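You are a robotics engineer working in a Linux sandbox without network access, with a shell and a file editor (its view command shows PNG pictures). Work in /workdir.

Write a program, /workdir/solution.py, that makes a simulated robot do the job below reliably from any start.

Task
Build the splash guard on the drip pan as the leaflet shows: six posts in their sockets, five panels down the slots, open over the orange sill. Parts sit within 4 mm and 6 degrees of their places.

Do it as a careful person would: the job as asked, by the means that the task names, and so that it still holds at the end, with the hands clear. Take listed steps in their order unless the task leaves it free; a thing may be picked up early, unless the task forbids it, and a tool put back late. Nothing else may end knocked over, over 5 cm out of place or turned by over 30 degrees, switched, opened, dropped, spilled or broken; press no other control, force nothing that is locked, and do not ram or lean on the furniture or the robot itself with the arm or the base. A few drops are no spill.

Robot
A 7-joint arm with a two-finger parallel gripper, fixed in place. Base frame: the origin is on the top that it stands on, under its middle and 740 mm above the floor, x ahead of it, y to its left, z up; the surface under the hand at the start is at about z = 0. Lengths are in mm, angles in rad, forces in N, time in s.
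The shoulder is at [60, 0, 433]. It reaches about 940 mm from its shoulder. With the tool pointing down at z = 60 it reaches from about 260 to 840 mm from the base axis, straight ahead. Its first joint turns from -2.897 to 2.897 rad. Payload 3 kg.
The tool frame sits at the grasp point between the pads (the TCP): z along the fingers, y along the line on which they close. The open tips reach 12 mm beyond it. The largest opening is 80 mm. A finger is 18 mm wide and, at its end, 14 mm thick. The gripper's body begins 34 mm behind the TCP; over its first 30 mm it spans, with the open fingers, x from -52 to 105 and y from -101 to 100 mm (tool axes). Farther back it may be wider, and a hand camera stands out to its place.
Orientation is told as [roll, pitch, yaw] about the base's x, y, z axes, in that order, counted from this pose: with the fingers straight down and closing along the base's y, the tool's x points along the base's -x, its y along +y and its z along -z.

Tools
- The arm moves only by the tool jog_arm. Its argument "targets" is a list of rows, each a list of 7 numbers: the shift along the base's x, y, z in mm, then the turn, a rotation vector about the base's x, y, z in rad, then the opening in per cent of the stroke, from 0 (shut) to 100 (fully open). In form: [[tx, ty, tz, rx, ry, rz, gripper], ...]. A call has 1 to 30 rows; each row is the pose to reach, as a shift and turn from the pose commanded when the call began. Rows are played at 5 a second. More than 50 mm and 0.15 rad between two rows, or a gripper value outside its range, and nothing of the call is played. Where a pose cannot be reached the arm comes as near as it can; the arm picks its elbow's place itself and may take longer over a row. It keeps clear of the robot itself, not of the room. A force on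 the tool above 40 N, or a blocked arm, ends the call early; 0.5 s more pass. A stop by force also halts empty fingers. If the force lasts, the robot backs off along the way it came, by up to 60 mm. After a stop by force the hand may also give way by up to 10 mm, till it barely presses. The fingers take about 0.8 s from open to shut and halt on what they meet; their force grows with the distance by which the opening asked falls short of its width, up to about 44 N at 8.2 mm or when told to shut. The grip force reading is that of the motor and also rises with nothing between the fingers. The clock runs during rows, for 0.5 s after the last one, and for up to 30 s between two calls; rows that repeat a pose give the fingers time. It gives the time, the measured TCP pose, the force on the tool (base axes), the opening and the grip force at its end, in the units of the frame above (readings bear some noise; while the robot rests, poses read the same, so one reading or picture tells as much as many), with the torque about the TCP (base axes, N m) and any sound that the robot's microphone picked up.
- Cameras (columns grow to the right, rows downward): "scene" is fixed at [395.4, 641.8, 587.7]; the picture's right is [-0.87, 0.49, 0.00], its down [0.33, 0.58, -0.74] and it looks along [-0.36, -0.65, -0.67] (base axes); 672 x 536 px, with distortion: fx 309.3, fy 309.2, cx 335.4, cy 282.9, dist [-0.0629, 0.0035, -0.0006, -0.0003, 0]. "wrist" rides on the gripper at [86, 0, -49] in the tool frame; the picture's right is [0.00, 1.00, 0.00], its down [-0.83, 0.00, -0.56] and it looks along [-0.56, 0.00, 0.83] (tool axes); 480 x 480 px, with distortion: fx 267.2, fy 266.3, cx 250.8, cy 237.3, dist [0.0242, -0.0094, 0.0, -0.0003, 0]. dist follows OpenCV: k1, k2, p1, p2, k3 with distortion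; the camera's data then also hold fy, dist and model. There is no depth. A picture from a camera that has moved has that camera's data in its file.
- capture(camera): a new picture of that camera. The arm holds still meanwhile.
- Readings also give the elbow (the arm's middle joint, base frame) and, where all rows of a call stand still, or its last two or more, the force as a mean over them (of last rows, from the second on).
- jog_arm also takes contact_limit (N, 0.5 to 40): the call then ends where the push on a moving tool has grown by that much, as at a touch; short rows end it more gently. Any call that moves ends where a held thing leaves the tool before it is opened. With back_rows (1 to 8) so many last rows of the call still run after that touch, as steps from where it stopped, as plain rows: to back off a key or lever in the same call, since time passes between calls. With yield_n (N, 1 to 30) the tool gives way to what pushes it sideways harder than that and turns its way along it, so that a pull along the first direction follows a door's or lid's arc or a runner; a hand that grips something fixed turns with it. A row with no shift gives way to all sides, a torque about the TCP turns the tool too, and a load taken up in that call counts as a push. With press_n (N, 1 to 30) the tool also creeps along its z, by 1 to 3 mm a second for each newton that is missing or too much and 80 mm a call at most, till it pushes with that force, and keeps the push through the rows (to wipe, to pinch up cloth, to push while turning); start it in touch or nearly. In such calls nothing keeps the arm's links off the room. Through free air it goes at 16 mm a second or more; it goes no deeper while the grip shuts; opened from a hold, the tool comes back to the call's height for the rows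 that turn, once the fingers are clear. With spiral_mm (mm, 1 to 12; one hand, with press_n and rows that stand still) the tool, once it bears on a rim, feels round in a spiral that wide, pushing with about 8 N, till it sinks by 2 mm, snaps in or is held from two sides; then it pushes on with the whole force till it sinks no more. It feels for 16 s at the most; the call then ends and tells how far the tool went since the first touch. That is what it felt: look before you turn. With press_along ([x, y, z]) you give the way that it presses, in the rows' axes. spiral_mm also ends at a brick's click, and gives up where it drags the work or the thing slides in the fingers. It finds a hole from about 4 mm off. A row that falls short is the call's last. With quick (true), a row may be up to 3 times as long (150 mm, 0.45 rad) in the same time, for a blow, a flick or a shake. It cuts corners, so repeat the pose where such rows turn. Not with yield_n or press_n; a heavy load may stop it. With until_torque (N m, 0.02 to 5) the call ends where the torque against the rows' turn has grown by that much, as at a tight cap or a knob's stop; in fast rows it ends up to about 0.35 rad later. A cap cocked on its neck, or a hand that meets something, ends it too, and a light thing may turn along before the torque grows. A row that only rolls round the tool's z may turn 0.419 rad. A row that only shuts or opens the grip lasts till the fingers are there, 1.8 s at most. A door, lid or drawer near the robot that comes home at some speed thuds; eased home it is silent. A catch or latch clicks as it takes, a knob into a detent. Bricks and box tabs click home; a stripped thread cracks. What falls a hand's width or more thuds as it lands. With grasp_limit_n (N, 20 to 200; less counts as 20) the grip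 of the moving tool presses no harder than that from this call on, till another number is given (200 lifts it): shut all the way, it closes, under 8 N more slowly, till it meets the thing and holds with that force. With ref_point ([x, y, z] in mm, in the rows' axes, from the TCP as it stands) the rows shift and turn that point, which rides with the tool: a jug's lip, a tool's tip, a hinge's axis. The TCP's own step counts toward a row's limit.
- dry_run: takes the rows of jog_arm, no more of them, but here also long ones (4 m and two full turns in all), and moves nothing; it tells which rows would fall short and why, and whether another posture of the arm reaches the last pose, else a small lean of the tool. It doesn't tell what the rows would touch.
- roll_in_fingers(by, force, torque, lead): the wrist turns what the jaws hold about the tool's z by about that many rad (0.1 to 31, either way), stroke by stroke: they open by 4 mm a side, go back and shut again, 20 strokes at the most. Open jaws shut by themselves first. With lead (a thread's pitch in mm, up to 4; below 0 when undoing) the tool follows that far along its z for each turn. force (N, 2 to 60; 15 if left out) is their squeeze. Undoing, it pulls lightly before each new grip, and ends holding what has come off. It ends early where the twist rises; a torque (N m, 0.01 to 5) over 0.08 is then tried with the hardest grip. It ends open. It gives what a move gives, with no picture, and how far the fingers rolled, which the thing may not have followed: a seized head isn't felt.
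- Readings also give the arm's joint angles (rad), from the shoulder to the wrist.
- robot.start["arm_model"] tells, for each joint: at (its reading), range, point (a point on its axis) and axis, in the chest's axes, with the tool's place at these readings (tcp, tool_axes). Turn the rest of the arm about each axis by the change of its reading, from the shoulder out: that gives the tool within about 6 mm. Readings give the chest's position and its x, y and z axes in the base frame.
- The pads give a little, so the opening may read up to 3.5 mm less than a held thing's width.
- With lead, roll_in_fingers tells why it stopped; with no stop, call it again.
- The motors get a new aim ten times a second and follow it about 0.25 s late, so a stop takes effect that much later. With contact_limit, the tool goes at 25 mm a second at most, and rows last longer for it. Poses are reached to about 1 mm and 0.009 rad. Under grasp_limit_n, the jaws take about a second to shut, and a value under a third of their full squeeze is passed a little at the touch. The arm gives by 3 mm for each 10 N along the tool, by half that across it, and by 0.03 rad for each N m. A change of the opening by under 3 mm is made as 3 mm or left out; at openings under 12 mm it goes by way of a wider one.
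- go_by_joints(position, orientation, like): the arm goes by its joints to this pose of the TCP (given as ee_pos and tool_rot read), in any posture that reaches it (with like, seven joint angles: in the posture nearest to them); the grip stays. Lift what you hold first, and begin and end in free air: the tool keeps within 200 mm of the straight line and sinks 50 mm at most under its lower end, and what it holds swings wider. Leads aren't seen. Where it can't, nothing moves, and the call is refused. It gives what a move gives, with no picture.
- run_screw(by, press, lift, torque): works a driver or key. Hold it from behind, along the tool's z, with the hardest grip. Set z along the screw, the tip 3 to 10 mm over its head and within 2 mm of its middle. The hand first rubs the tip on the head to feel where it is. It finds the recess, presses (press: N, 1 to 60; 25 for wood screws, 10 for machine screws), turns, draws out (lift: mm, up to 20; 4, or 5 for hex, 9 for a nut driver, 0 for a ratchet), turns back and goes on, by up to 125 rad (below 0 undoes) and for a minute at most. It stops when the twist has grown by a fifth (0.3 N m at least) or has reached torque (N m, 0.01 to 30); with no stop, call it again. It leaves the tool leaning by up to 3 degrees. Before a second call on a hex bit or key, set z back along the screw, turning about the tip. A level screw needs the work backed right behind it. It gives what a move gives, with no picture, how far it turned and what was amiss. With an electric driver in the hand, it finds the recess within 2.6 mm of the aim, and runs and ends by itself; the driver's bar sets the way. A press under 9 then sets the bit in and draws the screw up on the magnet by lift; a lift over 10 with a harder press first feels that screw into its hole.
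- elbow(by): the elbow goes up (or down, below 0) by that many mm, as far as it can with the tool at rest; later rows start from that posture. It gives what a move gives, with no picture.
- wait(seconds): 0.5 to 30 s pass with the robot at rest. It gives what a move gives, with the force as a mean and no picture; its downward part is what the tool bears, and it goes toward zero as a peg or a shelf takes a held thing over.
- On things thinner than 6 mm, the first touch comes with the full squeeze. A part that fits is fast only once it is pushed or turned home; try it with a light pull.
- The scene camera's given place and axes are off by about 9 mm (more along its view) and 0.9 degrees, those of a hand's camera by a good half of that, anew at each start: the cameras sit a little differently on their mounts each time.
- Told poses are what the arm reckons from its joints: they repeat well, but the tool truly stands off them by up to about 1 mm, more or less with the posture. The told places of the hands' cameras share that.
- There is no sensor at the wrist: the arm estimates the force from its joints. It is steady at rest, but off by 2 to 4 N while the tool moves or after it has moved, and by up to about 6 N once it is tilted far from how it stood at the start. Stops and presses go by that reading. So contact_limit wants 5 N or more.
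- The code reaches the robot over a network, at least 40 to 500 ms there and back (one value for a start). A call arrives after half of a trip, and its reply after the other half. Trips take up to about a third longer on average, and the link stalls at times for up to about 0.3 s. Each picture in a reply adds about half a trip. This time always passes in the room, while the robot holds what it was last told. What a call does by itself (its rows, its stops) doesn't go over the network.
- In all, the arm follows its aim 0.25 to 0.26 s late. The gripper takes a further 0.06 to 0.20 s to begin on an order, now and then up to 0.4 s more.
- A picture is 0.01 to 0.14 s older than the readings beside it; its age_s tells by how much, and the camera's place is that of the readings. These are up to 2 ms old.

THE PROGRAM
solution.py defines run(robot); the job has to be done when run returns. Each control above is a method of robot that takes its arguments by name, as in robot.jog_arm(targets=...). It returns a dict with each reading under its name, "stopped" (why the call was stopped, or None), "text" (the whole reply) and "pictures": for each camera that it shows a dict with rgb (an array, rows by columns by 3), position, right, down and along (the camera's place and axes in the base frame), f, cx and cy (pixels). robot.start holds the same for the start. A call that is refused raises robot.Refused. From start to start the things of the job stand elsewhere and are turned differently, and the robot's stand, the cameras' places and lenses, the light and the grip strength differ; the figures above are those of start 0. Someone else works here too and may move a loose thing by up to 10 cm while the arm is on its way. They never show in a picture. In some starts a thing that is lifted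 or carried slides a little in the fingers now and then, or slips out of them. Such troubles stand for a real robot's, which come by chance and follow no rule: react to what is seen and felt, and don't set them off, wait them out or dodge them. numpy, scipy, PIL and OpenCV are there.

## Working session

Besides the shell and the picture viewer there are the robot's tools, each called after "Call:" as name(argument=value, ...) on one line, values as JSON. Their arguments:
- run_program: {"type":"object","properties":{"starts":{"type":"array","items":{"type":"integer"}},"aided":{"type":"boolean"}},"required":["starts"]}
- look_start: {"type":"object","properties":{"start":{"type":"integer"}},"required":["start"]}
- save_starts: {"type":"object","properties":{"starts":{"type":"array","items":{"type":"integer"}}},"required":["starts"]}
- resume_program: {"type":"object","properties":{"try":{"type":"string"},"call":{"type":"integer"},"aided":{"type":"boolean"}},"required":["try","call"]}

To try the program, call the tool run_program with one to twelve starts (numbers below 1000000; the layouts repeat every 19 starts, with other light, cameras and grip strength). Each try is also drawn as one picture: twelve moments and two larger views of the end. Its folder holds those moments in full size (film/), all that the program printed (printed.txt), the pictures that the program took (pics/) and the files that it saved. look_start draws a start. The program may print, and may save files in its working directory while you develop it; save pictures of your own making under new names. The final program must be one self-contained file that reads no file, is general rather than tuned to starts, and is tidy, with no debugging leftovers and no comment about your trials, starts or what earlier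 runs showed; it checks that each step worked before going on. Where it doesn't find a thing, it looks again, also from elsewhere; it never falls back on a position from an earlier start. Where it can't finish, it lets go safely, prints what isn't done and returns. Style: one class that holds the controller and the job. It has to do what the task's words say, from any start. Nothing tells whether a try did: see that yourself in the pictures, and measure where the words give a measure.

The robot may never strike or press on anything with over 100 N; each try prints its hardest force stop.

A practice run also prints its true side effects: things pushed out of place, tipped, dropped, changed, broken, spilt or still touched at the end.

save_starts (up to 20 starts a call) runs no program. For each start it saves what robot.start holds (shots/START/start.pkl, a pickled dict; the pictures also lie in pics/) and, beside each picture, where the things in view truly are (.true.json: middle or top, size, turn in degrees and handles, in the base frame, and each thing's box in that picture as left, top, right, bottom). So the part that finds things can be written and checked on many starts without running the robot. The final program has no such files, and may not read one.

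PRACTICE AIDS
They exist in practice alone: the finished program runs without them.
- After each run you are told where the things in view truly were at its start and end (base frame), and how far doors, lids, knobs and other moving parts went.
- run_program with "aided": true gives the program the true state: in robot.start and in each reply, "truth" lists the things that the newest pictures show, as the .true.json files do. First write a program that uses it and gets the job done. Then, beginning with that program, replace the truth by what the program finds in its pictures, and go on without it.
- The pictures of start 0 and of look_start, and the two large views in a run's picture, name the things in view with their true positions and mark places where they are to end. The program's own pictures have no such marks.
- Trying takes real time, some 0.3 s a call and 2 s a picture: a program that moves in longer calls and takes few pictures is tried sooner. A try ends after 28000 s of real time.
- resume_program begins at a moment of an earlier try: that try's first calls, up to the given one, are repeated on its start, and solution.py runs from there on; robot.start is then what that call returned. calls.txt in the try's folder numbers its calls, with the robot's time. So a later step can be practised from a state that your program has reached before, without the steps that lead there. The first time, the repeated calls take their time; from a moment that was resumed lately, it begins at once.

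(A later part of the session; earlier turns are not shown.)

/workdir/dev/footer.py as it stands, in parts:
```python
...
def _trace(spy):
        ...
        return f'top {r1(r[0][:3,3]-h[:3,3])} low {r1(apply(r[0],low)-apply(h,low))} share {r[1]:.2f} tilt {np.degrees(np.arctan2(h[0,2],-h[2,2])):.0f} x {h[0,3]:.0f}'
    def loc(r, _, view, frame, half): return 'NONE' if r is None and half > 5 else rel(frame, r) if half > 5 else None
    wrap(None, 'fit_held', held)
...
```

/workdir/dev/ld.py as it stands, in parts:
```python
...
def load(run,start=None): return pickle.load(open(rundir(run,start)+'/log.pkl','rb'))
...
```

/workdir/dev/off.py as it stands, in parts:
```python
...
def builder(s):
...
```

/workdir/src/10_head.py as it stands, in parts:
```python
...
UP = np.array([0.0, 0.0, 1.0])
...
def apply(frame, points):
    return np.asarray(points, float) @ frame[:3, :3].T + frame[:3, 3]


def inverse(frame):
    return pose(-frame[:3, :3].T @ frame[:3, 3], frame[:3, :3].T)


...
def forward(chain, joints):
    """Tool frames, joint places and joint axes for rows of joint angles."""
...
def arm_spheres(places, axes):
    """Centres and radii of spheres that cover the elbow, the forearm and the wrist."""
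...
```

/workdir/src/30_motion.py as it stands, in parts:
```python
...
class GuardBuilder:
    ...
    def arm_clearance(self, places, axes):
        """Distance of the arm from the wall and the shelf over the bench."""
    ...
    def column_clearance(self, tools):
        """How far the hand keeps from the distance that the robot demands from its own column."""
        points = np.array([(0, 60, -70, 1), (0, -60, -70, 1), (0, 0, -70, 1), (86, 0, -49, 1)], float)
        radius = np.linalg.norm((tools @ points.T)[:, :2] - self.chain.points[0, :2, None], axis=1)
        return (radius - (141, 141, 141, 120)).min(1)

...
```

```bash
cd /workdir && grep -v -e '^\s*$' -e NONE runs/012_start6/printed.txt | cut -c1-200 | grep -n -B14 -A10 -m1 Setback; echo; grep -v -e '^\s*$' -e NONE runs/012_start2/printed.txt | cut -c1-200 | grep -B12 -A6 -m1 'ODD'; echo;  grep -v -e '^\s*$' -e NONE runs/012_start14/printed.txt | cut -c1-170 | grep -A18 'fit_held@144'
```

```text
44-  #34 capture {'camera': 'wrist'}
45-locate_post@34 [-0.0, 0.0, 0.0] [0.0, -0.0, -0.2]
46-  #35 jog t=51.7 p=[691.9, 189.9, 129.4] F=[-2.3, 1.1, -2.5] w=44.0 q=[0.55, 0.81, -0.28, 1.73, 0.34, 0.65, -2.88] 
47-  #36 jog t=54.3 p=[691.6, 189.5, 99.1] F=[-1.2, 0.3, 0.5] w=44.0 q=[0.55, 0.87, -0.27, 1.7, 0.37, 0.62, -2.9] 
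48-  #37 jog t=55.9 p=[691.6, 189.5, 99.0] F=[-1.3, 0.4, 0.4] w=24.1 q=[0.55, 0.87, -0.27, 1.7, 0.37, 0.62, -2.9] 
49-  #38 jog t=57.8 p=[691.7, 189.5, 226.7] F=[-0.5, 1.8, -0.6] w=24.1 q=[0.61, 0.62, -0.35, 1.77, 0.28, 0.8, -2.85] 
50-  #39 capture {'camera': 'wrist'}
51-fit_held@39 top [0.6, 0.4, -0.4] low [0.2, 0.7, -0.4] share 0.93 tilt 0 x 0
52-  #40 go_ t=62.0 p=[575.4, 27.1, 222.0] F=[-0.8, 0.9, -1.8] w=24.1 q=[1.0, 0.44, -0.91, 2.31, 0.59, 0.64, -1.17] dq=0.06 
53-  #41 dry_run every row is in reach
54-  #42 jog t=63.8 p=[574.8, 27.3, 166.3] F=[-0.6, 1.8, 0.6] w=24.1 q=[0.88, 0.57, -0.76, 2.28, 0.76, 0.56, -1.27] 
55-  #43 capture {'camera': 'wrist'}
56-fit_held@43 top [0.2, 0.0, -0.1] low [0.1, -0.0, -0.1] share 0.98 tilt 0 x 1
57-sight_corners@43 none
58:Setback: the pan is not where it was
59-  #44 jog t=65.9 p=[574.9, 27.7, 215.5] F=[-0.6, 1.4, -1.3] w=24.1 q=[0.98, 0.45, -0.88, 2.31, 0.61, 0.63, -1.17] 
60-  #45 go_ t=68.3 p=[489.0, -31.0, 305.2] F=[-0.2, 0.7, -3.2] w=24.1 q=[1.68, 0.7, -1.75, 2.53, 0.88, 1.0, -1.18] dq=0.02 
61-  #46 go_ t=70.1 p=[405.0, 37.6, 323.3] F=[-2.5, 0.8, -1.4] w=24.1 q=[2.18, 0.94, -2.01, 2.76, 0.93, 1.14, -1.11] dq=0.02 
62-  #47 capture {'camera': 'wrist'}
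63-find_pan@47 [0.5, 1.2, 0.0] [0.0, 0.0, 0.2]
64-inspect@47 {5} set()
65-  #48 go_ t=73.3 p=[576.3, 29.0, 222.4] F=[-1.8, -0.5, -1.5] w=24.1 q=[1.22, 0.63, -1.13, 2.28, 0.86, 0.76, -1.33] dq=0.05 
66-  #49 dry_run every row is in reach
67-  #50 jog t=75.1 p=[575.8, 29.5, 166.5] F=[-1.1, 1.2, -0.6] w=24.1 q=[1.08, 0.71, -0.95, 2.26, 0.98, 0.68, -1.4] 
68-  #51 capture {'camera': 'wrist'}

sight_corners@106 4:[-1.4, -0.3] 5:[-1.4, -0.2]
  #107 jog t=164.5 p=[224.5, -59.7, 125.7] F=[1.6, 0.7, 1.0] w=23.9 q=[-2.21, 0.9, 1.05, 2.86, -0.92, 0.99, 1.0] 
  #108 jog t=166.8 p=[225.2, -59.9, 103.7] F=[1.4, -1.3, 1.8] w=23.9 q=[-2.12, 0.92, 0.95, 2.82, -0.98, 0.94, 1.02] stopped in row 7: the force on the tool changed by as much a
insert@108 proud 1.6
  #109 jog t=168.2 p=[225.2, -59.9, 103.7] F=[1.5, -1.4, 2.2] w=39.9 q=[-2.12, 0.92, 0.95, 2.82, -0.98, 0.94, 1.02] 
  #110 jog t=169.6 p=[225.3, -59.4, 135.6] F=[2.8, -0.2, -0.1] w=39.9 q=[-2.24, 0.87, 1.1, 2.88, -0.88, 1.0, 0.99] 
  #111 jog t=171.0 p=[235.2, -76.2, 164.2] F=[1.8, -0.2, 0.2] w=39.9 q=[-2.33, 0.85, 1.27, 2.86, -0.76, 1.09, 0.94] 
  #112 capture {'camera': 'wrist'}
locate_post@112 [-0.2, -0.0, 0.0] [0.0, 0.0, -0.0]
sight_corners@112 4:[0.2, -0.0] 5:[0.2, 0.0]
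install@112 == post 5 r=176
  #113 go_ t=175.4 p=[197.7, -25.5, 191.9] F=[3.5, -0.2, 0.8] w=39.9 q=[-1.87, 0.8, 1.19, 2.77, -0.54, 1.43, 0.47] dq=0.78 the arm was blocked (forearm on something outside); the comm
ODD 113 ['the forearm leant on something, up to 62 N']
Setback: the arm was blocked (forearm on something outside); the commanded pose is now the measured one
  #114 jog t=176.5 p=[197.4, -25.2, 214.7] F=[2.0, 0.0, -0.3] w=39.9 q=[-1.96, 0.77, 1.31, 2.79, -0.48, 1.47, 0.46] 
  #115 go_ t=177.9 p=[194.0, -25.6, 212.7] F=[2.1, 0.3, 1.1] w=39.9 q=[-1.94, 0.74, 1.29, 2.79, -0.46, 1.46, 0.5] dq=1.08 the arm was blocked (forearm on something outside); the comm
ODD 115 ['the forearm leant on something, up to 26 N']
Setback: the arm was blocked (forearm on something outside); the commanded pose is now the measured one
  #116 jog t=178.9 p=[194.1, -25.5, 214.8] F=[1.1, 0.4, 0.1] w=39.9 q=[-1.95, 0.73, 1.3, 2.79, -0.46, 1.47, 0.49] 

fit_held@144 top [-0.5, -0.3, 0.7] low [-0.1, 0.1, 0.7] share 0.99 tilt -0 x 0
  #145 go_ t=261.9 p=[310.9, -264.2, 208.2] F=[0.7, -0.7, -1.3] w=3.1 q=[-2.54, 0.71, 1.5, 2.73, -1.19, 0.78, -0.8] dq=0.02 
  #146 dry_run every row is in reach
  #147 jog t=264.3 p=[311.1, -264.6, 109.6] F=[0.5, 0.3, 1.9] w=3.1 q=[-2.16, 0.82, 1.01, 2.61, -1.55, 0.67, -0.57] 
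  #148 jog t=267.4 p=[311.1, -264.9, 79.2] F=[2.9, 1.3, 1.3] w=3.1 q=[-2.08, 0.89, 0.91, 2.56, -1.65, 0.66, -0.52] stopped in row 9: the force on the tool changed by as m
  #149 jog t=269.1 p=[311.1, -264.9, 79.2] F=[2.8, 1.3, 1.5] w=21.8 q=[-2.08, 0.89, 0.91, 2.56, -1.65, 0.66, -0.52] 
  #150 jog t=271.3 p=[310.6, -264.0, 207.4] F=[-2.3, -1.2, 0.2] w=21.8 q=[-2.54, 0.66, 1.49, 2.74, -1.16, 0.72, -0.82] 
put_back@150 done
Setback: no posture of the arm gets there
  #151 jog t=273.0 p=[310.6, -264.1, 214.6] F=[-0.5, -1.3, 0.5] w=30.0 q=[-2.57, 0.67, 1.53, 2.74, -1.14, 0.74, -0.83] 
  #152 go_ t=275.1 p=[266.2, -245.0, 181.7] F=[1.2, -1.1, 1.6] w=30.0 q=[-2.55, 0.26, 1.46, 2.89, -0.69, 0.37, -1.36] dq=0.01 
  #153 go_ t=277.9 p=[327.8, -94.7, 195.1] F=[0.3, -2.0, -0.4] w=30.0 q=[-1.51, -0.27, 1.43, 2.88, -0.1, 0.64, -1.94] dq=0.07 
  #154 go_ t=281.1 p=[426.2, 71.8, 322.9] F=[-1.9, -1.6, -1.2] w=30.0 q=[-0.22, -0.39, 0.45, 2.76, 0.24, 0.76, -3.13] dq=0.01 
  #155 capture {'camera': 'wrist'}
find_pan@155 [-2.5, 0.8, 0.0] [0.0, 0.0, 0.2]
inspect@155 {0, 1, 2, 3, 4, 5} set()
  #156 go_ t=284.3 p=[382.2, -98.6, 310.0] F=[2.0, -0.6, 0.9] w=30.0 q=[-0.15, -0.45, -0.1, 2.88, -0.33, 0.74, -2.99] dq=0.03 
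  #157 go_ t=286.9 p=[258.5, -212.1, 269.4] F=[1.4, 0.3, 1.6] w=30.0 q=[-0.07, -0.73, -0.98, 3.0, -0.86, 0.82, -2.59] dq=0.01 
  #158 capture {'camera': 'wrist'}
```

View /workdir/runs/012_start6/film.png

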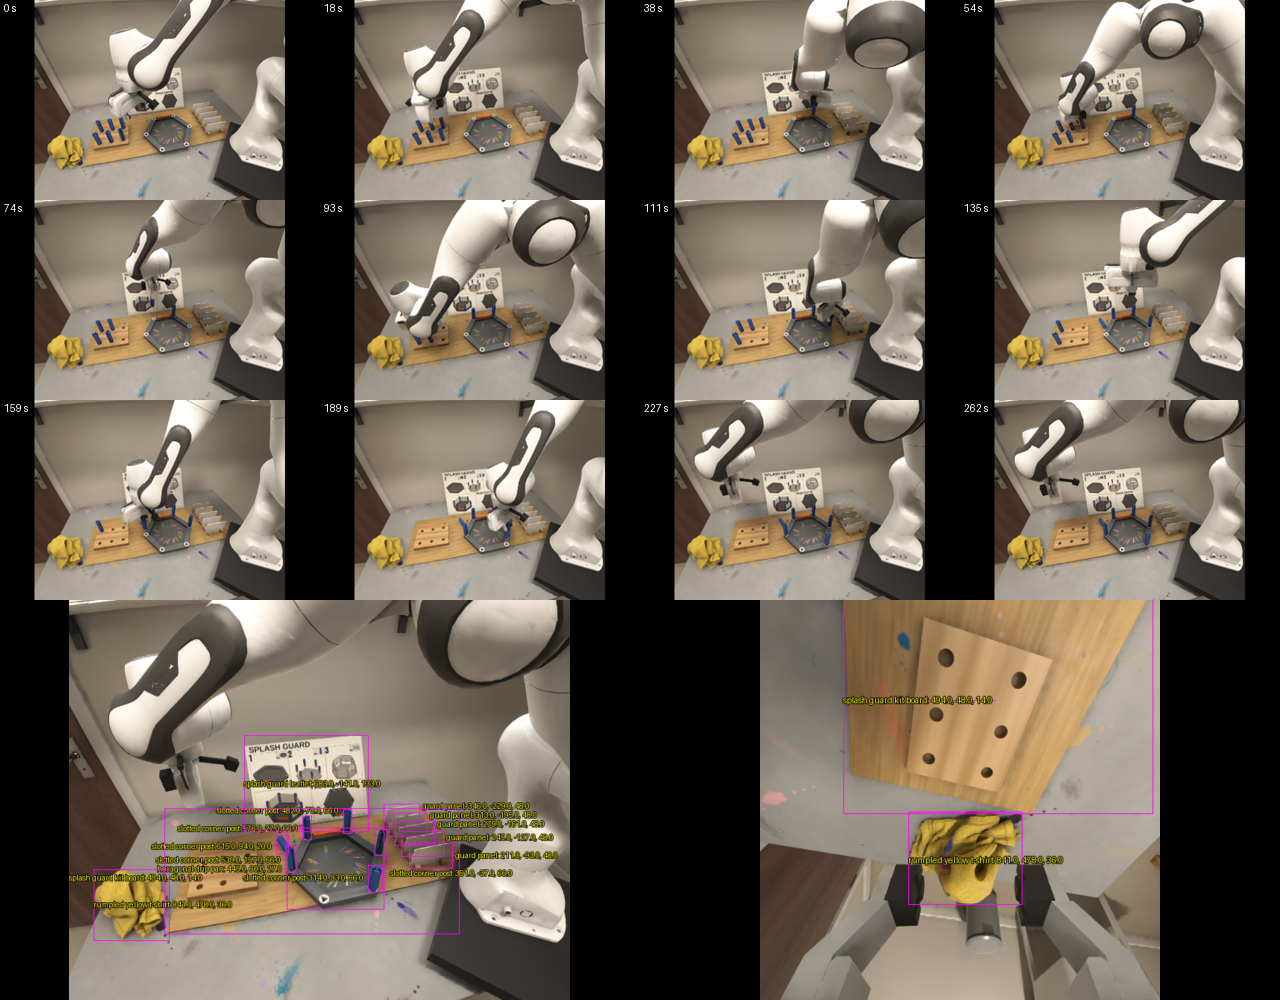

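```bash
cd /workdir && sed -i "s/def loc(r, _, view, frame, half): return 'NONE' if r is None and half > 5 else rel(frame, r) if half > 5 else None/def loc(r, _, view, frame, half):\n        if __import__('sys')._getframe(2).f_code.co_name in ('fetch', 'install'): return 'NONE' if r is None else rel(frame, r)/" dev/footer.py; grep -v -e '^\s*$' -e NONE runs/012_start6/printed.txt | cut -c1-230 | sed -n '/#51 /,/#92 /p' | grep -v locate_post
```

```text
  #51 capture {'camera': 'wrist'}
fit_held@51 top [0.0, 0.0, 0.0] low [0.0, -0.1, 0.0] share 0.98 tilt 0 x 1
sight_corners@51 0:[-0.8, -1.7] 1:[-0.7, -1.3]
  #52 jog t=77.5 p=[574.9, 27.3, 128.1] F=[-1.7, 3.1, -0.3] w=24.1 q=[1.01, 0.79, -0.86, 2.22, 1.08, 0.64, -1.46] 
  #53 jog t=80.0 p=[575.2, 27.2, 105.0] F=[-2.6, 1.2, 0.1] w=24.1 q=[0.96, 0.83, -0.79, 2.19, 1.12, 0.61, -1.49] stopped in row 7: the force on the tool changed by as much a
insert@53 proud 0.5
  #54 jog t=81.3 p=[575.2, 27.2, 105.0] F=[-2.3, 1.1, -0.8] w=40.0 q=[0.96, 0.83, -0.79, 2.19, 1.12, 0.61, -1.49] 
  #55 jog t=82.7 p=[575.0, 26.8, 136.8] F=[-0.9, 1.6, -0.2] w=40.0 q=[1.0, 0.76, -0.86, 2.23, 1.04, 0.64, -1.44] 
  #56 jog t=84.0 p=[575.4, 27.7, 166.3] F=[-1.7, -0.1, -1.2] w=40.0 q=[1.07, 0.71, -0.95, 2.25, 0.98, 0.69, -1.4] 
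  #57 capture {'camera': 'wrist'}
sight_corners@57 0:[0.4, -0.1]
install@57 == post 0 r=516
  #58 go_ t=86.7 p=[705.7, 264.1, 282.0] F=[-1.6, 1.0, -0.3] w=40.0 q=[0.88, 0.71, -0.61, 1.56, 0.46, 1.02, -1.44] dq=0.06 
  #59 capture {'camera': 'wrist'}
survey_holder@59 [[-304.8, -49.7], [-304.8, 40.3], [-369.8, -49.6], [-369.6, 40.3]]
  #60 go_ t=89.5 p=[673.5, 299.7, 227.0] F=[0.0, -1.6, -2.4] w=40.0 q=[0.79, 0.67, -0.35, 1.71, 0.0, 0.75, -1.76] dq=0.03 
  #61 dry_run every row is in reach
  #62 jog t=91.4 p=[673.9, 298.9, 168.6] F=[-2.1, 0.9, -2.1] w=44.0 q=[0.76, 0.78, -0.31, 1.7, 0.02, 0.66, -1.75] 
  #63 capture {'camera': 'wrist'}
  #64 jog t=93.3 p=[674.1, 298.8, 128.6] F=[-1.3, 2.7, -0.8] w=44.0 q=[0.74, 0.86, -0.29, 1.67, 0.02, 0.61, -1.74] 
  #65 jog t=95.7 p=[673.9, 298.9, 99.0] F=[-2.7, 1.6, -1.0] w=44.0 q=[0.73, 0.92, -0.27, 1.64, 0.02, 0.57, -1.73] 
  #66 jog t=97.3 p=[673.9, 298.8, 99.1] F=[-2.7, 1.6, -1.0] w=24.1 q=[0.73, 0.92, -0.27, 1.64, 0.02, 0.57, -1.73] 
  #67 jog t=99.2 p=[673.7, 298.8, 226.7] F=[-1.4, 2.0, -1.2] w=24.1 q=[0.77, 0.66, -0.32, 1.71, -0.02, 0.75, -1.74] 
  #68 capture {'camera': 'wrist'}
fit_held@68 top [0.7, 0.3, -0.4] low [0.6, 0.6, -0.4] share 0.95 tilt 12 x 2
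  #69 go_ t=102.0 p=[594.9, 169.8, 271.6] F=[-1.3, 2.0, -0.9] w=24.1 q=[1.17, 0.45, -0.88, 2.09, 0.41, 0.88, -1.11] dq=0.06 
  #70 go_ t=104.3 p=[357.2, -39.9, 222.1] F=[-0.2, 1.1, -0.3] w=24.1 q=[1.77, 0.74, -1.7, 2.82, 0.97, 1.0, -0.59] dq=0.01 
  #71 dry_run every row is in reach
  #72 jog t=106.0 p=[357.3, -39.6, 166.7] F=[1.6, 0.4, -1.7] w=24.1 q=[1.51, 0.65, -1.36, 2.79, 1.1, 0.82, -0.66] 
  #73 capture {'camera': 'wrist'}
fit_held@73 top [0.2, 0.0, -0.1] low [0.1, -0.0, -0.1] share 0.96 tilt 12 x 3
sight_corners@73 4:[0.1, 0.9] 5:[0.3, 0.9]
  #74 jog t=108.5 p=[350.6, -37.8, 128.1] F=[-2.0, 1.5, 0.2] w=24.1 q=[1.34, 0.7, -1.13, 2.76, 1.26, 0.76, -0.75] 
  #75 jog t=110.8 p=[351.2, -37.8, 105.1] F=[-0.8, 2.2, 3.8] w=24.1 q=[1.24, 0.74, -1.02, 2.73, 1.35, 0.74, -0.81] stopped in row 7: the force on the tool changed by as much a
insert@75 proud 0.6
  #76 jog t=112.2 p=[351.2, -37.9, 105.1] F=[0.0, 1.4, 0.2] w=40.0 q=[1.24, 0.74, -1.02, 2.73, 1.35, 0.74, -0.81] 
  #77 jog t=113.5 p=[351.8, -37.8, 137.1] F=[-1.3, 1.6, -0.9] w=40.0 q=[1.36, 0.66, -1.18, 2.78, 1.21, 0.74, -0.72] 
  #78 jog t=114.9 p=[357.4, -38.6, 166.3] F=[-1.9, 2.8, -0.8] w=40.0 q=[1.5, 0.63, -1.36, 2.8, 1.09, 0.8, -0.65] 
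  #79 capture {'camera': 'wrist'}
sight_corners@79 4:[0.3, -0.4] 5:[0.5, -0.1]
install@79 == post 4 r=293
  #80 go_ t=119.2 p=[737.7, 235.7, 227.3] F=[-1.2, 1.2, -1.2] w=40.0 q=[0.52, 0.77, -0.24, 1.48, 0.21, 0.91, -0.22] dq=0.02 
  #81 dry_run every row is in reach
  #82 jog t=121.0 p=[737.6, 235.2, 168.0] F=[-1.2, 0.9, 0.3] w=44.0 q=[0.51, 0.87, -0.22, 1.47, 0.22, 0.83, -0.22] 
  #83 capture {'camera': 'wrist'}
  #84 jog t=123.0 p=[737.1, 234.7, 129.0] F=[-0.6, 1.6, -0.3] w=44.0 q=[0.49, 0.94, -0.2, 1.44, 0.23, 0.78, -0.22] 
  #85 jog t=125.4 p=[737.3, 234.9, 98.8] F=[-1.0, -0.3, -0.9] w=44.0 q=[0.48, 1.01, -0.19, 1.41, 0.23, 0.74, -0.22] 
  #86 jog t=126.9 p=[737.3, 234.8, 98.6] F=[-1.0, -0.3, -0.8] w=24.1 q=[0.48, 1.01, -0.19, 1.41, 0.23, 0.74, -0.22] 
  #87 jog t=128.9 p=[736.9, 235.2, 227.0] F=[-2.4, 1.8, -3.1] w=24.1 q=[0.52, 0.77, -0.24, 1.49, 0.21, 0.91, -0.22] 
  #88 capture {'camera': 'wrist'}
fit_held@88 top [0.6, -0.3, 0.1] low [0.1, 0.2, 0.1] share 0.96 tilt -0 x -0
  #89 go_ t=132.3 p=[553.9, 160.9, 224.4] F=[-3.3, 1.7, -0.3] w=0.0 q=[0.31, 0.26, 0.0, 2.33, -0.02, 0.55, 0.53] dq=0.05 the held thing left the tool; the commanded pose is now the 
ODD 89 ['heard: thud', 'stopped: the held thing left the tool; the commanded pose is now the measured one']
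Setback: the held thing left the tool; the commanded pose is now the measured one
  #90 jog t=133.2 p=[555.1, 161.3, 224.0] F=[-1.5, 0.8, -1.2] w=0.0 q=[0.32, 0.27, 0.0, 2.33, -0.02, 0.55, 0.53] 
  #91 go_ t=135.3 p=[422.2, 97.9, 323.0] F=[-1.4, 0.9, -1.9] w=0.0 q=[0.27, -0.36, -0.01, 2.76, -0.0, 0.74, 1.32] dq=0.01 
  #92 capture {'camera': 'wrist'}
```

```bash
cd /workdir && ls runs/012_start2/film; python3 - <<'EOF'
exec(open('/workdir/dev/off.py').read())
b,_,_=builder(2)
for q in ([-2.33, 0.85, 1.27, 2.86, -0.76, 1.09, 0.94],[-1.87, 0.8, 1.19, 2.77, -0.54, 1.43, 0.47],[-1.94, 0.74, 1.29, 2.79, -0.46, 1.46, 0.5],[-2.12, 0.92, 0.95, 2.82, -0.98, 0.94, 1.02]):
    T,P,A=forward(b.chain,np.array([q])); c,r=arm_spheres(P,A)
    print(P[0].round(0).tolist()); print(np.c_[apply(inverse(b.board),c[0]),r].round(0).tolist(), b.arm_clearance(P,A))
EOF
```

```text
00_0s.png
01_11s.png
02_32s.png
03_46s.png
04_65s.png
05_77s.png
06_95s.png
07_110s.png
08_131s.png
09_147s.png
10_175s.png
11_187s.png
[[60.0, 0.0, 433.0], [60.0, 0.0, 433.0], [-104.0, -172.0, 642.0], [-57.0, -238.0, 623.0], [225.0, -198.0, 354.0], [225.0, -198.0, 354.0], [269.0, -133.0, 239.0]]
[[403.0, -170.0, 666.0, 62.0], [480.0, -204.0, 580.0, 62.0], [428.0, -266.0, 642.0, 65.0], [472.0, -110.0, 621.0, 62.0], [432.0, -96.0, 579.0, 64.0], [385.0, -78.0, 530.0, 64.0], [337.0, -61.0, 482.0, 80.0], [284.0, -41.0, 426.0, 105.0], [213.0, -15.0, 354.0, 115.0], [158.0, 54.0, 336.0, 60.0]] [63.39]
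[[60.0, 0.0, 433.0], [60.0, 0.0, 433.0], [-7.0, -217.0, 653.0], [60.0, -260.0, 631.0], [305.0, -148.0, 345.0], [305.0, -148.0, 345.0], [274.0, -67.0, 237.0]]
[[329.0, -87.0, 671.0, 62.0], [418.0, -90.0, 591.0, 62.0], [391.0, -166.0, 653.0, 65.0], [377.0, -6.0, 632.0, 62.0], [337.0, -4.0, 587.0, 64.0], [290.0, -2.0, 535.0, 64.0], [244.0, -0.0, 482.0, 80.0], [191.0, 2.0, 423.0, 105.0], [121.0, 5.0, 345.0, 115.0], [53.0, 38.0, 295.0, 60.0]] [-37.48]
[[60.0, 0.0, 433.0], [60.0, 0.0, 433.0], [-17.0, -199.0, 667.0], [51.0, -243.0, 651.0], [304.0, -147.0, 367.0], [304.0, -147.0, 367.0], [273.0, -68.0, 257.0]]
[[323.0, -109.0, 690.0, 62.0], [414.0, -105.0, 612.0, 62.0], [385.0, -186.0, 667.0, 65.0], [370.0, -25.0, 658.0, 62.0], [332.0, -20.0, 612.0, 64.0], [286.0, -15.0, 559.0, 64.0], [241.0, -10.0, 506.0, 80.0], [189.0, -4.0, 445.0, 105.0], [121.0, 4.0, 367.0, 115.0], [56.0, 39.0, 314.0, 60.0]] [-25.39]
[[60.0, 0.0, 433.0], [60.0, 0.0, 433.0], [-71.0, -214.0, 625.0], [-29.0, -274.0, 586.0], [213.0, -189.0, 289.0], [213.0, -189.0, 289.0], [259.0, -120.0, 179.0]]
[[410.0, -114.0, 625.0, 62.0], [484.0, -168.0, 548.0, 62.0], [435.0, -214.0, 625.0, 65.0], [479.0, -68.0, 566.0, 62.0], [438.0, -62.0, 523.0, 64.0], [390.0, -55.0, 472.0, 64.0], [342.0, -48.0, 422.0, 80.0], [287.0, -40.0, 364.0, 105.0], [216.0, -30.0, 289.0, 115.0], [156.0, 37.0, 276.0, 60.0]] [46.09]
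```

View /workdir/runs/012_start2/film.png

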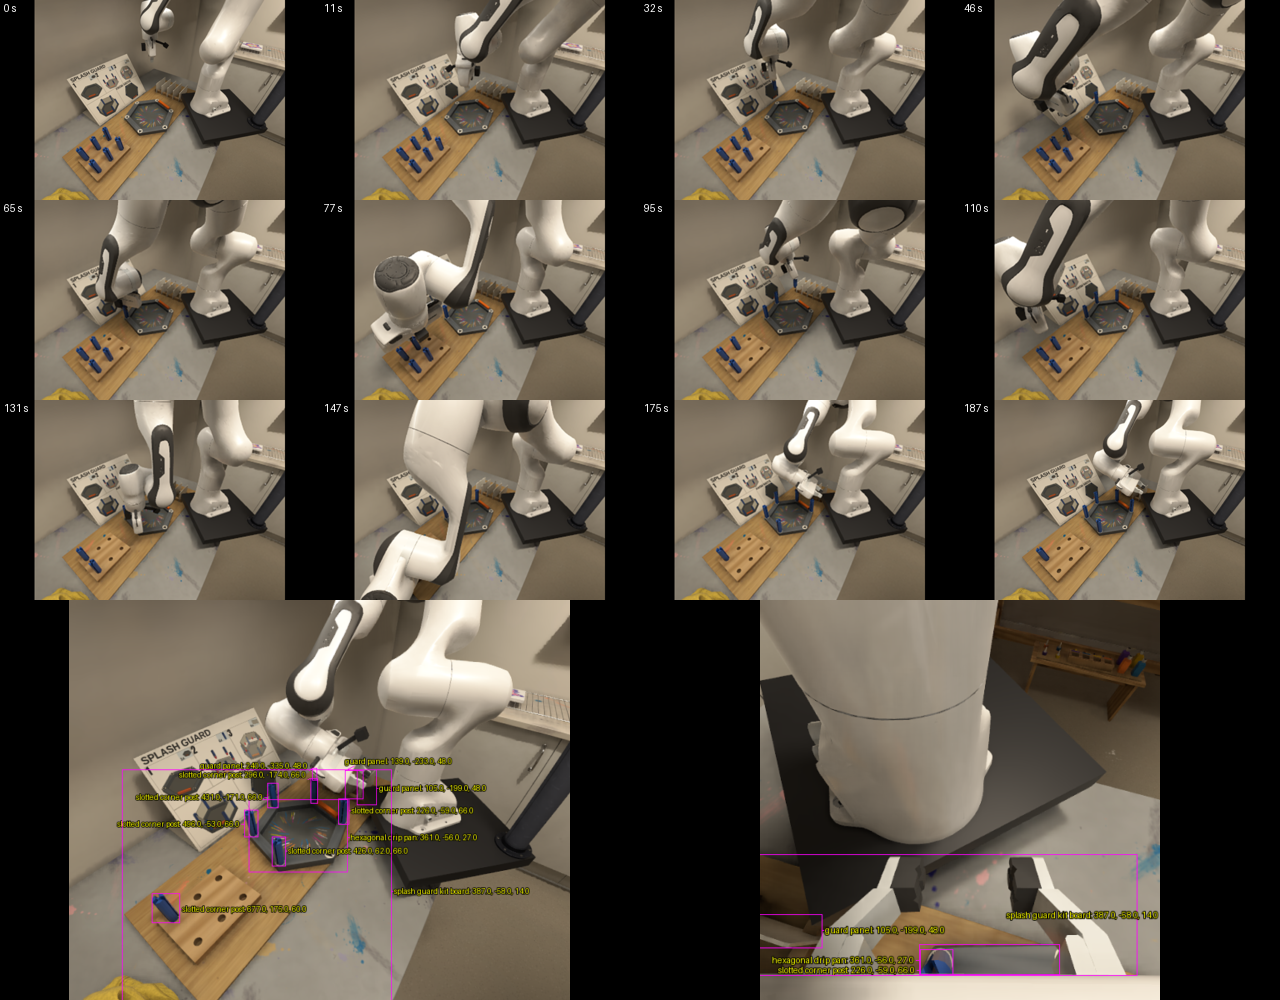

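```bash
cd /workdir && python3 - <<'EOF'
exec(open('/workdir/dev/off.py').read())
b,_,_=builder(2)
L=pickle.load(open('runs/012_start2/log.pkl','rb'))
for n in (113,115,117,119,121):
    a=np.array([x for x in L[:n] if 'joint angles' in x[2]][-1][2]['joint angles']); c=np.array(L[n][1]['like']); r=np.array(L[n][2]['joint angles'])
    print(n,a,c,'\n   share',(r-a)/(c-a),L[n][1]['position'])
    s=np.linspace(0,1,9)[:,None]; T,P,A=forward(b.chain,a+s*(c-a)); print('  ',b.arm_clearance(P,A), b.column_clearance(T))
print(L[113][2]['text'])
EOF
```

```text
113 [-2.33  0.85  1.27  2.86 -0.76  1.09  0.94] [-1.12  1.58  1.25  2.57  0.04  2.06  0.17] 
   share [ 0.38 -0.07  4.71  0.32  0.28  0.35  0.61] [170.3857236339332, 129.02816640904928, 392.57328062599345]
   [63.25 33.39 26.05 26.23 22.01 39.89 67.21 83.77 76.98] [47.23 47.23 47.42 48.08 49.7  53.07 59.   63.18 65.49]
115 [-1.96  0.77  1.31  2.79 -0.48  1.47  0.46] [-1.55 -0.34  0.94  2.89  0.13  0.94  1.2 ] 
   share [0.05 0.03 0.06 0.02 0.03 0.02 0.05] [231.59053689717769, -178.77722702693652, 231.38437329739668]
   [-23.66 -23.67 -18.51  -6.29   1.3   14.43  18.06  25.85  26.33] [20.36 20.01 23.85 31.52 42.94 56.5  64.75 75.11 87.12]
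117 [-1.95  0.73  1.3   2.79 -0.46  1.47  0.49] [-1.48 -0.59  1.13  2.89  0.62  0.95  1.3 ] 
   share [-0.    0.01  0.02  0.03  0.01  0.01  0.01] [297.3235890813306, -139.45662462044913, 245.7766183542609]
   [-22.35 -22.37  -9.16   0.99  17.29  24.84  40.31  42.29  50.02] [19.31 25.03 37.35 43.25 46.43 53.49 64.49 79.22 96.99]
119 [-1.96  0.72  1.3   2.8  -0.45  1.46  0.51] [-1.47 -0.53  0.9   2.89  0.14  0.56  1.43] 
   share [0.   0.   0.01 0.   0.01 0.01 0.01] [310.2351321135164, -252.66131875135224, 295.3953695837841]
   [-21.23 -22.48 -11.56  -1.41  11.7   16.89  26.44  24.    24.96] [ 18.7   24.97  36.63  53.53  75.41  91.06 109.57 129.68 149.61]
121 [-1.96  0.72  1.3   2.8  -0.44  1.46  0.52] [-1.57 -0.4   1.15  2.89  0.31  1.05  1.25] 
   share [ 0.    0.    0.05  0.    0.01 -0.    0.01] [239.95836046091563, -127.73786164328615, 225.59663477151872]
   [-20.26 -21.36 -11.28  -1.62   9.17  19.75  27.52  40.9   42.48] [18.48 21.9  29.15 39.48 42.11 44.86 49.88 57.25 66.98]
time: 175.4
ee_pos: [197.7, -25.5, 191.9]
tool_rot: [0.408, 1.058, -0.046]
wrist_force: [3.5, -0.2, 0.8]
ft_torque: [-0.06, -0.1, -0.04]
gripper_width: 39.9
grip_force: 0.0
joint angles: [-1.874, 0.801, 1.192, 2.766, -0.538, 1.429, 0.471]
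elbow: [59.1, -260.1, 631.1]
the forearm leant on something, up to 62 N
chest position: [0.0, 0.1, 433.1]
chest axes: [[1.0, 0.0, 0.0], [0.0, 1.0, 0.0], [0.0, 0.0, 1.0]]
hardest press of base, trunk or arm so far: 50 N
stops so far: 1
stopped: the arm was blocked (forearm on something outside); the commanded pose is now the measured one
```

```bash
cd /workdir
cat > /tmp/sc.py <<'EOF'
exec(open('/workdir/dev/off.py').read())
b,_,_=builder(2)
Q=[];bad=[]
for f in glob.glob('/workdir/runs/0*/log.pkl'):
    L=pickle.load(open(f,'rb'))
    for n,(name,kw,r) in enumerate(L):
        if name=='go_by_joints' and 'like' in kw:
            d=np.abs(np.array(kw['like'])-r['joint angles']).max()
            if not r['stopped']: Q.append(r['joint angles']+[d,1])
            if d>0.12 and not r['stopped']: print(f[14:26],n,np.array(kw['like']),np.array(r['joint angles'])-kw['like'])
        elif name=='jog_arm': Q.append(r['joint angles']+[0,0])
Q=np.array(Q); np.save('/tmp/Q.npy',Q)
bad=np.array([[-1.12,1.58,1.25,2.57,0.04,2.06,0.17],[-1.65,.15,2.14,2.94,-1.35,1.52,.24],[-2.07,.12,1.72,2.94,-.91,-.1,-.72]])
def feats(q):
    T,P,A=forward(b.chain,q); sh=P[:,0]
    own={'col':[sh-UP*z for z in (60,120,180,240,300)],'bar':[sh+A[:,1]*y for y in (-65,0,65)],'upper':[sh+A[:,2]*z for z in (100,170,240)]}
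    tp=lambda p: np.einsum('nij,j->ni',T[:,:3,:3],np.array(p,float))+T[:,:3,3]
    mov={'wrist':[P[:,4]+A[:,5]*y for y in (-60,0,60)],'l7':[tp((0,0,-z)) for z in (130,200,270)],'hand':[tp((0,y,-70)) for y in (-70,0,70)],'cam':[tp((86,0,-49))],'tip':[tp((0,0,0))]}
    return {f'{m}-{o}':np.min([np.linalg.norm(p-s,axis=1) for p in mov[m] for s in own[o]],0) for m in mov for o in own}
F=feats(Q[:,:7]); B=feats(bad)
for k in F: print(k,np.percentile(F[k],[0,1,5,25]).round(0),B[k].round(0))
print(np.percentile(Q[:,:7],[0,1,99,100],axis=0))
EOF
python3 /tmp/sc.py
```

```text
012_start14/ 134 [-2.11  0.    0.9   2.89 -1.01  0.64 -0.97] [ 0.26  0.   -0.26 -0.    0.    0.01  0.  ]Traceback (most recent call last):
  File "/tmp/sc.py", line 6, in <module>
    for n,(name,kw,r) in enumerate(L):
          ^^^^^^^^^^^
ValueError: not enough values to unpack (expected 3, got 2)
```

```bash
cd /workdir && wc -l src/* dev/*.py && cat src/10_head.py
```

```text
   180 src/10_head.py
   341 src/20_vision.py
    39 src/22_panel.py
    64 src/23_held.py
    57 src/25_kinds.py
   304 src/30_motion.py
   240 src/40_job.py
    33 dev/ba.py
    41 dev/ba0.py
    40 dev/base.py
    35 dev/cam.py
    28 dev/e1.py
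    25 dev/e2.py
    29 dev/e3.py
     8 dev/e4.py
     9 dev/e5.py
    64 dev/footer.py
    19 dev/h4.py
    14 dev/heldpics.py
   107 dev/job1.py
    24 dev/kin.py
    26 dev/ld.py
    10 dev/mont.py
    22 dev/off.py
    43 dev/old_21_held.py
    20 dev/ov.py
    28 dev/p1.py
    23 dev/p2.py
    25 dev/refs.py
    28 dev/replay.py
    15 dev/t1.py
    20 dev/tri.py
  1961 total
"""Builds the splash guard: six posts into the pan's sockets, then five panels down their slots."""
import math
from types import SimpleNamespace as Record

import cv2
import numpy as np
from scipy import ndimage
from scipy.optimize import least_squares
from scipy.spatial.transform import Rotation

# The kit (mm).
BOARD_Z = 8.0
RIM_Z = 32.0
SOCKET_CIRCLE = 135.0
DISC_RADIUS = 13.3
POST_RADIUS = 12.0
POST_BODY = 85.0
POST_FOOT = 17.0
NOTCH_HALF = 3.8
CORE_RADIUS = 2.1
PANEL_LENGTH, PANEL_THICK, PANEL_HEIGHT, PANEL_CHAMFER = 125.0, 3.0, 80.0, 3.05
HOLDER_TOP_Z = 111.0
RACK_TOP_Z = 88.0

# The workplace, in the frame of the kit's board: x from the holder to the rack, y to the wall.
HOLDER_AT = np.array([-305.0, -5.0, 0.0])
HOLDER_GRID = np.array([(x, y) for x in (-65.0, 0.0, 65.0) for y in (-45.0, 45.0)])
RACK_AT = np.array([300.0, -4.0, 0.0])
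SHELF_Y, SHELF_Z, WALL_Y = 12.0, 648.0, 368.0
LEAFLET = np.array([(x, 171 + 140 * t, 265 * t) for x in np.linspace(-225, 225, 31) for t in np.linspace(0, 1, 21)])

# The hand, as boxes in the tool frame (lower and upper corner).
HAND_BOXES = np.array([[(-9, -28, -34), (9, 28, 12)],
                       [(-32, -102, -110), (32, 102, -34)],
                       [(-52, -35, -110), (-32, 35, -34)],
                       [(32, -35, -110), (105, 35, -34)],
                       [(-48, -48, -290), (48, 48, -110)]], float)
CAMERA_AT = np.array([86.0, 0.0, -49.0])
STROKE = 80.0
FINGER_TIP = 10.3

OVERSHOOT = 2.5     # a part is aimed this far below its seat
SEATED = 2.5        # and counts as home if it stands no prouder than this

UP = np.array([0.0, 0.0, 1.0])
DOWNWARD = np.diag([-1.0, 1.0, -1.0])


# ---------------------------------------------------------------- poses

def turn(vector):
    return Rotation.from_rotvec(vector).as_matrix()


def turn_vector(matrix):
    return Rotation.from_matrix(matrix).as_rotvec()


def pose(position=(0, 0, 0), rotation=None):
    frame = np.eye(4)
    frame[:3, 3] = position
    if rotation is not None:
        frame[:3, :3] = rotation
    return frame


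def upright(position, yaw):
    return pose(position, turn(UP * yaw))


def yaw_of(frame):
    return math.atan2(frame[1, 0], frame[0, 0])


def heading(angle):
    angle = np.asarray(angle, float)
    return np.stack([np.cos(angle), np.sin(angle), np.zeros_like(angle)], -1)


def apply(frame, points):
    return np.asarray(points, float) @ frame[:3, :3].T + frame[:3, 3]


def inverse(frame):
    return pose(-frame[:3, :3].T @ frame[:3, 3], frame[:3, :3].T)


def shifted(frame, shift):
    return pose(frame[:3, 3] + shift, frame[:3, :3])


def nudged(frame, change):
    """The frame after a shift and a turn in its own axes."""
    return frame @ pose(change[:3], turn(change[3:6]))


def gap(a, b):
    """Distance and angle between two frames."""
    return np.linalg.norm(a[:3, 3] - b[:3, 3]), np.linalg.norm(turn_vector(a[:3, :3] @ b[:3, :3].T))


def hand_pose(position, yaw, tilt=0.0):
    """The tool with its camera looking towards yaw; a positive tilt raises the camera."""
    return pose(position, turn(UP * yaw) @ turn([0, tilt, 0]) @ DOWNWARD)


def box_distance(points, boxes):
    """Least distance from the points to the boxes."""
    if not len(points):
        return np.inf
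    outside = np.maximum(boxes[:, :1] - points, points - boxes[:, 1:])
    return (np.linalg.norm(np.maximum(outside, 0), axis=2) + np.minimum(outside.max(2), 0)).min()


# ---------------------------------------------------------------- kinematics

def arm_chain(start):
    model = start["arm_model"]
    chest = pose(start["chest position"], np.array(start["chest axes"], float).T)
    axes = np.array(model["axis"]) @ chest[:3, :3].T
    low, high = np.array(model["range"]).T
    tool = pose(model["tcp"], Rotation.from_matrix(np.array(model["tool_axes"]).T).as_matrix())
    return Record(at=np.array(model["at"]), low=low, high=high, points=apply(chest, model["point"]),
                  axes=axes / np.linalg.norm(axes, axis=1, keepdims=True), tool=chest @ tool)


def forward(chain, joints):
    """Tool frames, joint places and joint axes for rows of joint angles."""
    count = len(joints)
    rotation, shift = np.tile(np.eye(3), (count, 1, 1)), np.zeros((count, 3))
    places, axes = np.empty((count, 7, 3)), np.empty((count, 7, 3))
    for j in range(7):
        places[:, j] = rotation @ chain.points[j] + shift
        axes[:, j] = rotation @ chain.axes[j]
        rotation = rotation @ turn(np.outer(joints[:, j] - chain.at[j], chain.axes[j]))
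        shift = places[:, j] - rotation @ chain.points[j]
    tools = np.tile(np.eye(4), (count, 1, 1))
    tools[:, :3, :3] = rotation @ chain.tool[:3, :3]
    tools[:, :3, 3] = rotation @ chain.tool[:3, 3] + shift
    return tools, places, axes


def solve_joints(chain, targets, joints, rounds):
    """Joint angles that reach the targets by least joint motion, and what they miss them by (mm)."""
    lever = 300.0
    for _ in range(rounds):
        tools, places, axes = forward(chain, joints)
        error = np.c_[(targets[..., :3, 3] - tools[:, :3, 3]) / lever,
                      turn_vector(targets[..., :3, :3] @ tools[:, :3, :3].transpose(0, 2, 1))]
        jacobian = np.concatenate([np.cross(axes, tools[:, None, :3, 3] - places) / lever, axes], 2)
        normal = jacobian.transpose(0, 2, 1) @ jacobian + 1e-3 * np.eye(6)
        step = (jacobian @ np.linalg.solve(normal, error[..., None]))[..., 0]
        step *= np.minimum(1, 0.4 / (np.abs(step).max(1, keepdims=True) + 1e-9))
        joints = np.clip(joints + step, chain.low, chain.high)
    return joints, np.linalg.norm(error, axis=1) * lever


def seed_joints(chain, target):
    """A spread of postures from which to search for the target: elbow up or aside, wrist inside or outside."""
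    offset = target[:3, 3] - chain.points[0]
    bearing = math.atan2(offset[1], offset[0])
    seeds = np.array([(bearing + swing, lean, -swing, bend, twist, nod, 0.0) for swing in np.linspace(-1.5, 1.5, 9)
                      for lean, bend, twist, nod in ((0.4, 2.2, 0.0, 0.9), (0.8, 2.2, 0.9 * swing, 0.9),
                                                     (0.2, 2.7, 2.4, -0.2), (0.2, 2.7, -2.4, -0.2))])
    wanted = target[:3, 0] @ forward(chain, seeds)[0][:, :3, :3]
    middle = (chain.low[6] + chain.high[6]) / 2
    seeds[:, 6] = (np.arctan2(wanted[:, 1], wanted[:, 0]) - middle + np.pi) % (2 * np.pi) + middle - np.pi
    return np.clip(seeds, chain.low, chain.high)


def arm_spheres(places, axes):
    """Centres and radii of spheres that cover the elbow, the forearm and the wrist."""
    elbow, wrist, flange = places[:, 3], places[:, 4], places[:, 6]
    along = axes[:, 4]
    top = wrist + along * ((elbow - wrist) * along).sum(1, keepdims=True)
    centres = [elbow + 60 * axes[:, 3], elbow - 60 * axes[:, 3], places[:, 2], top, top + 60 * along,
               top + 130 * along, top + 200 * along, top + 280 * along, wrist, flange - 130 * axes[:, 6]]
    return np.stack(centres, 1), np.array([62, 62, 65, 62, 64, 64, 80, 105, 115, 60.0])
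```

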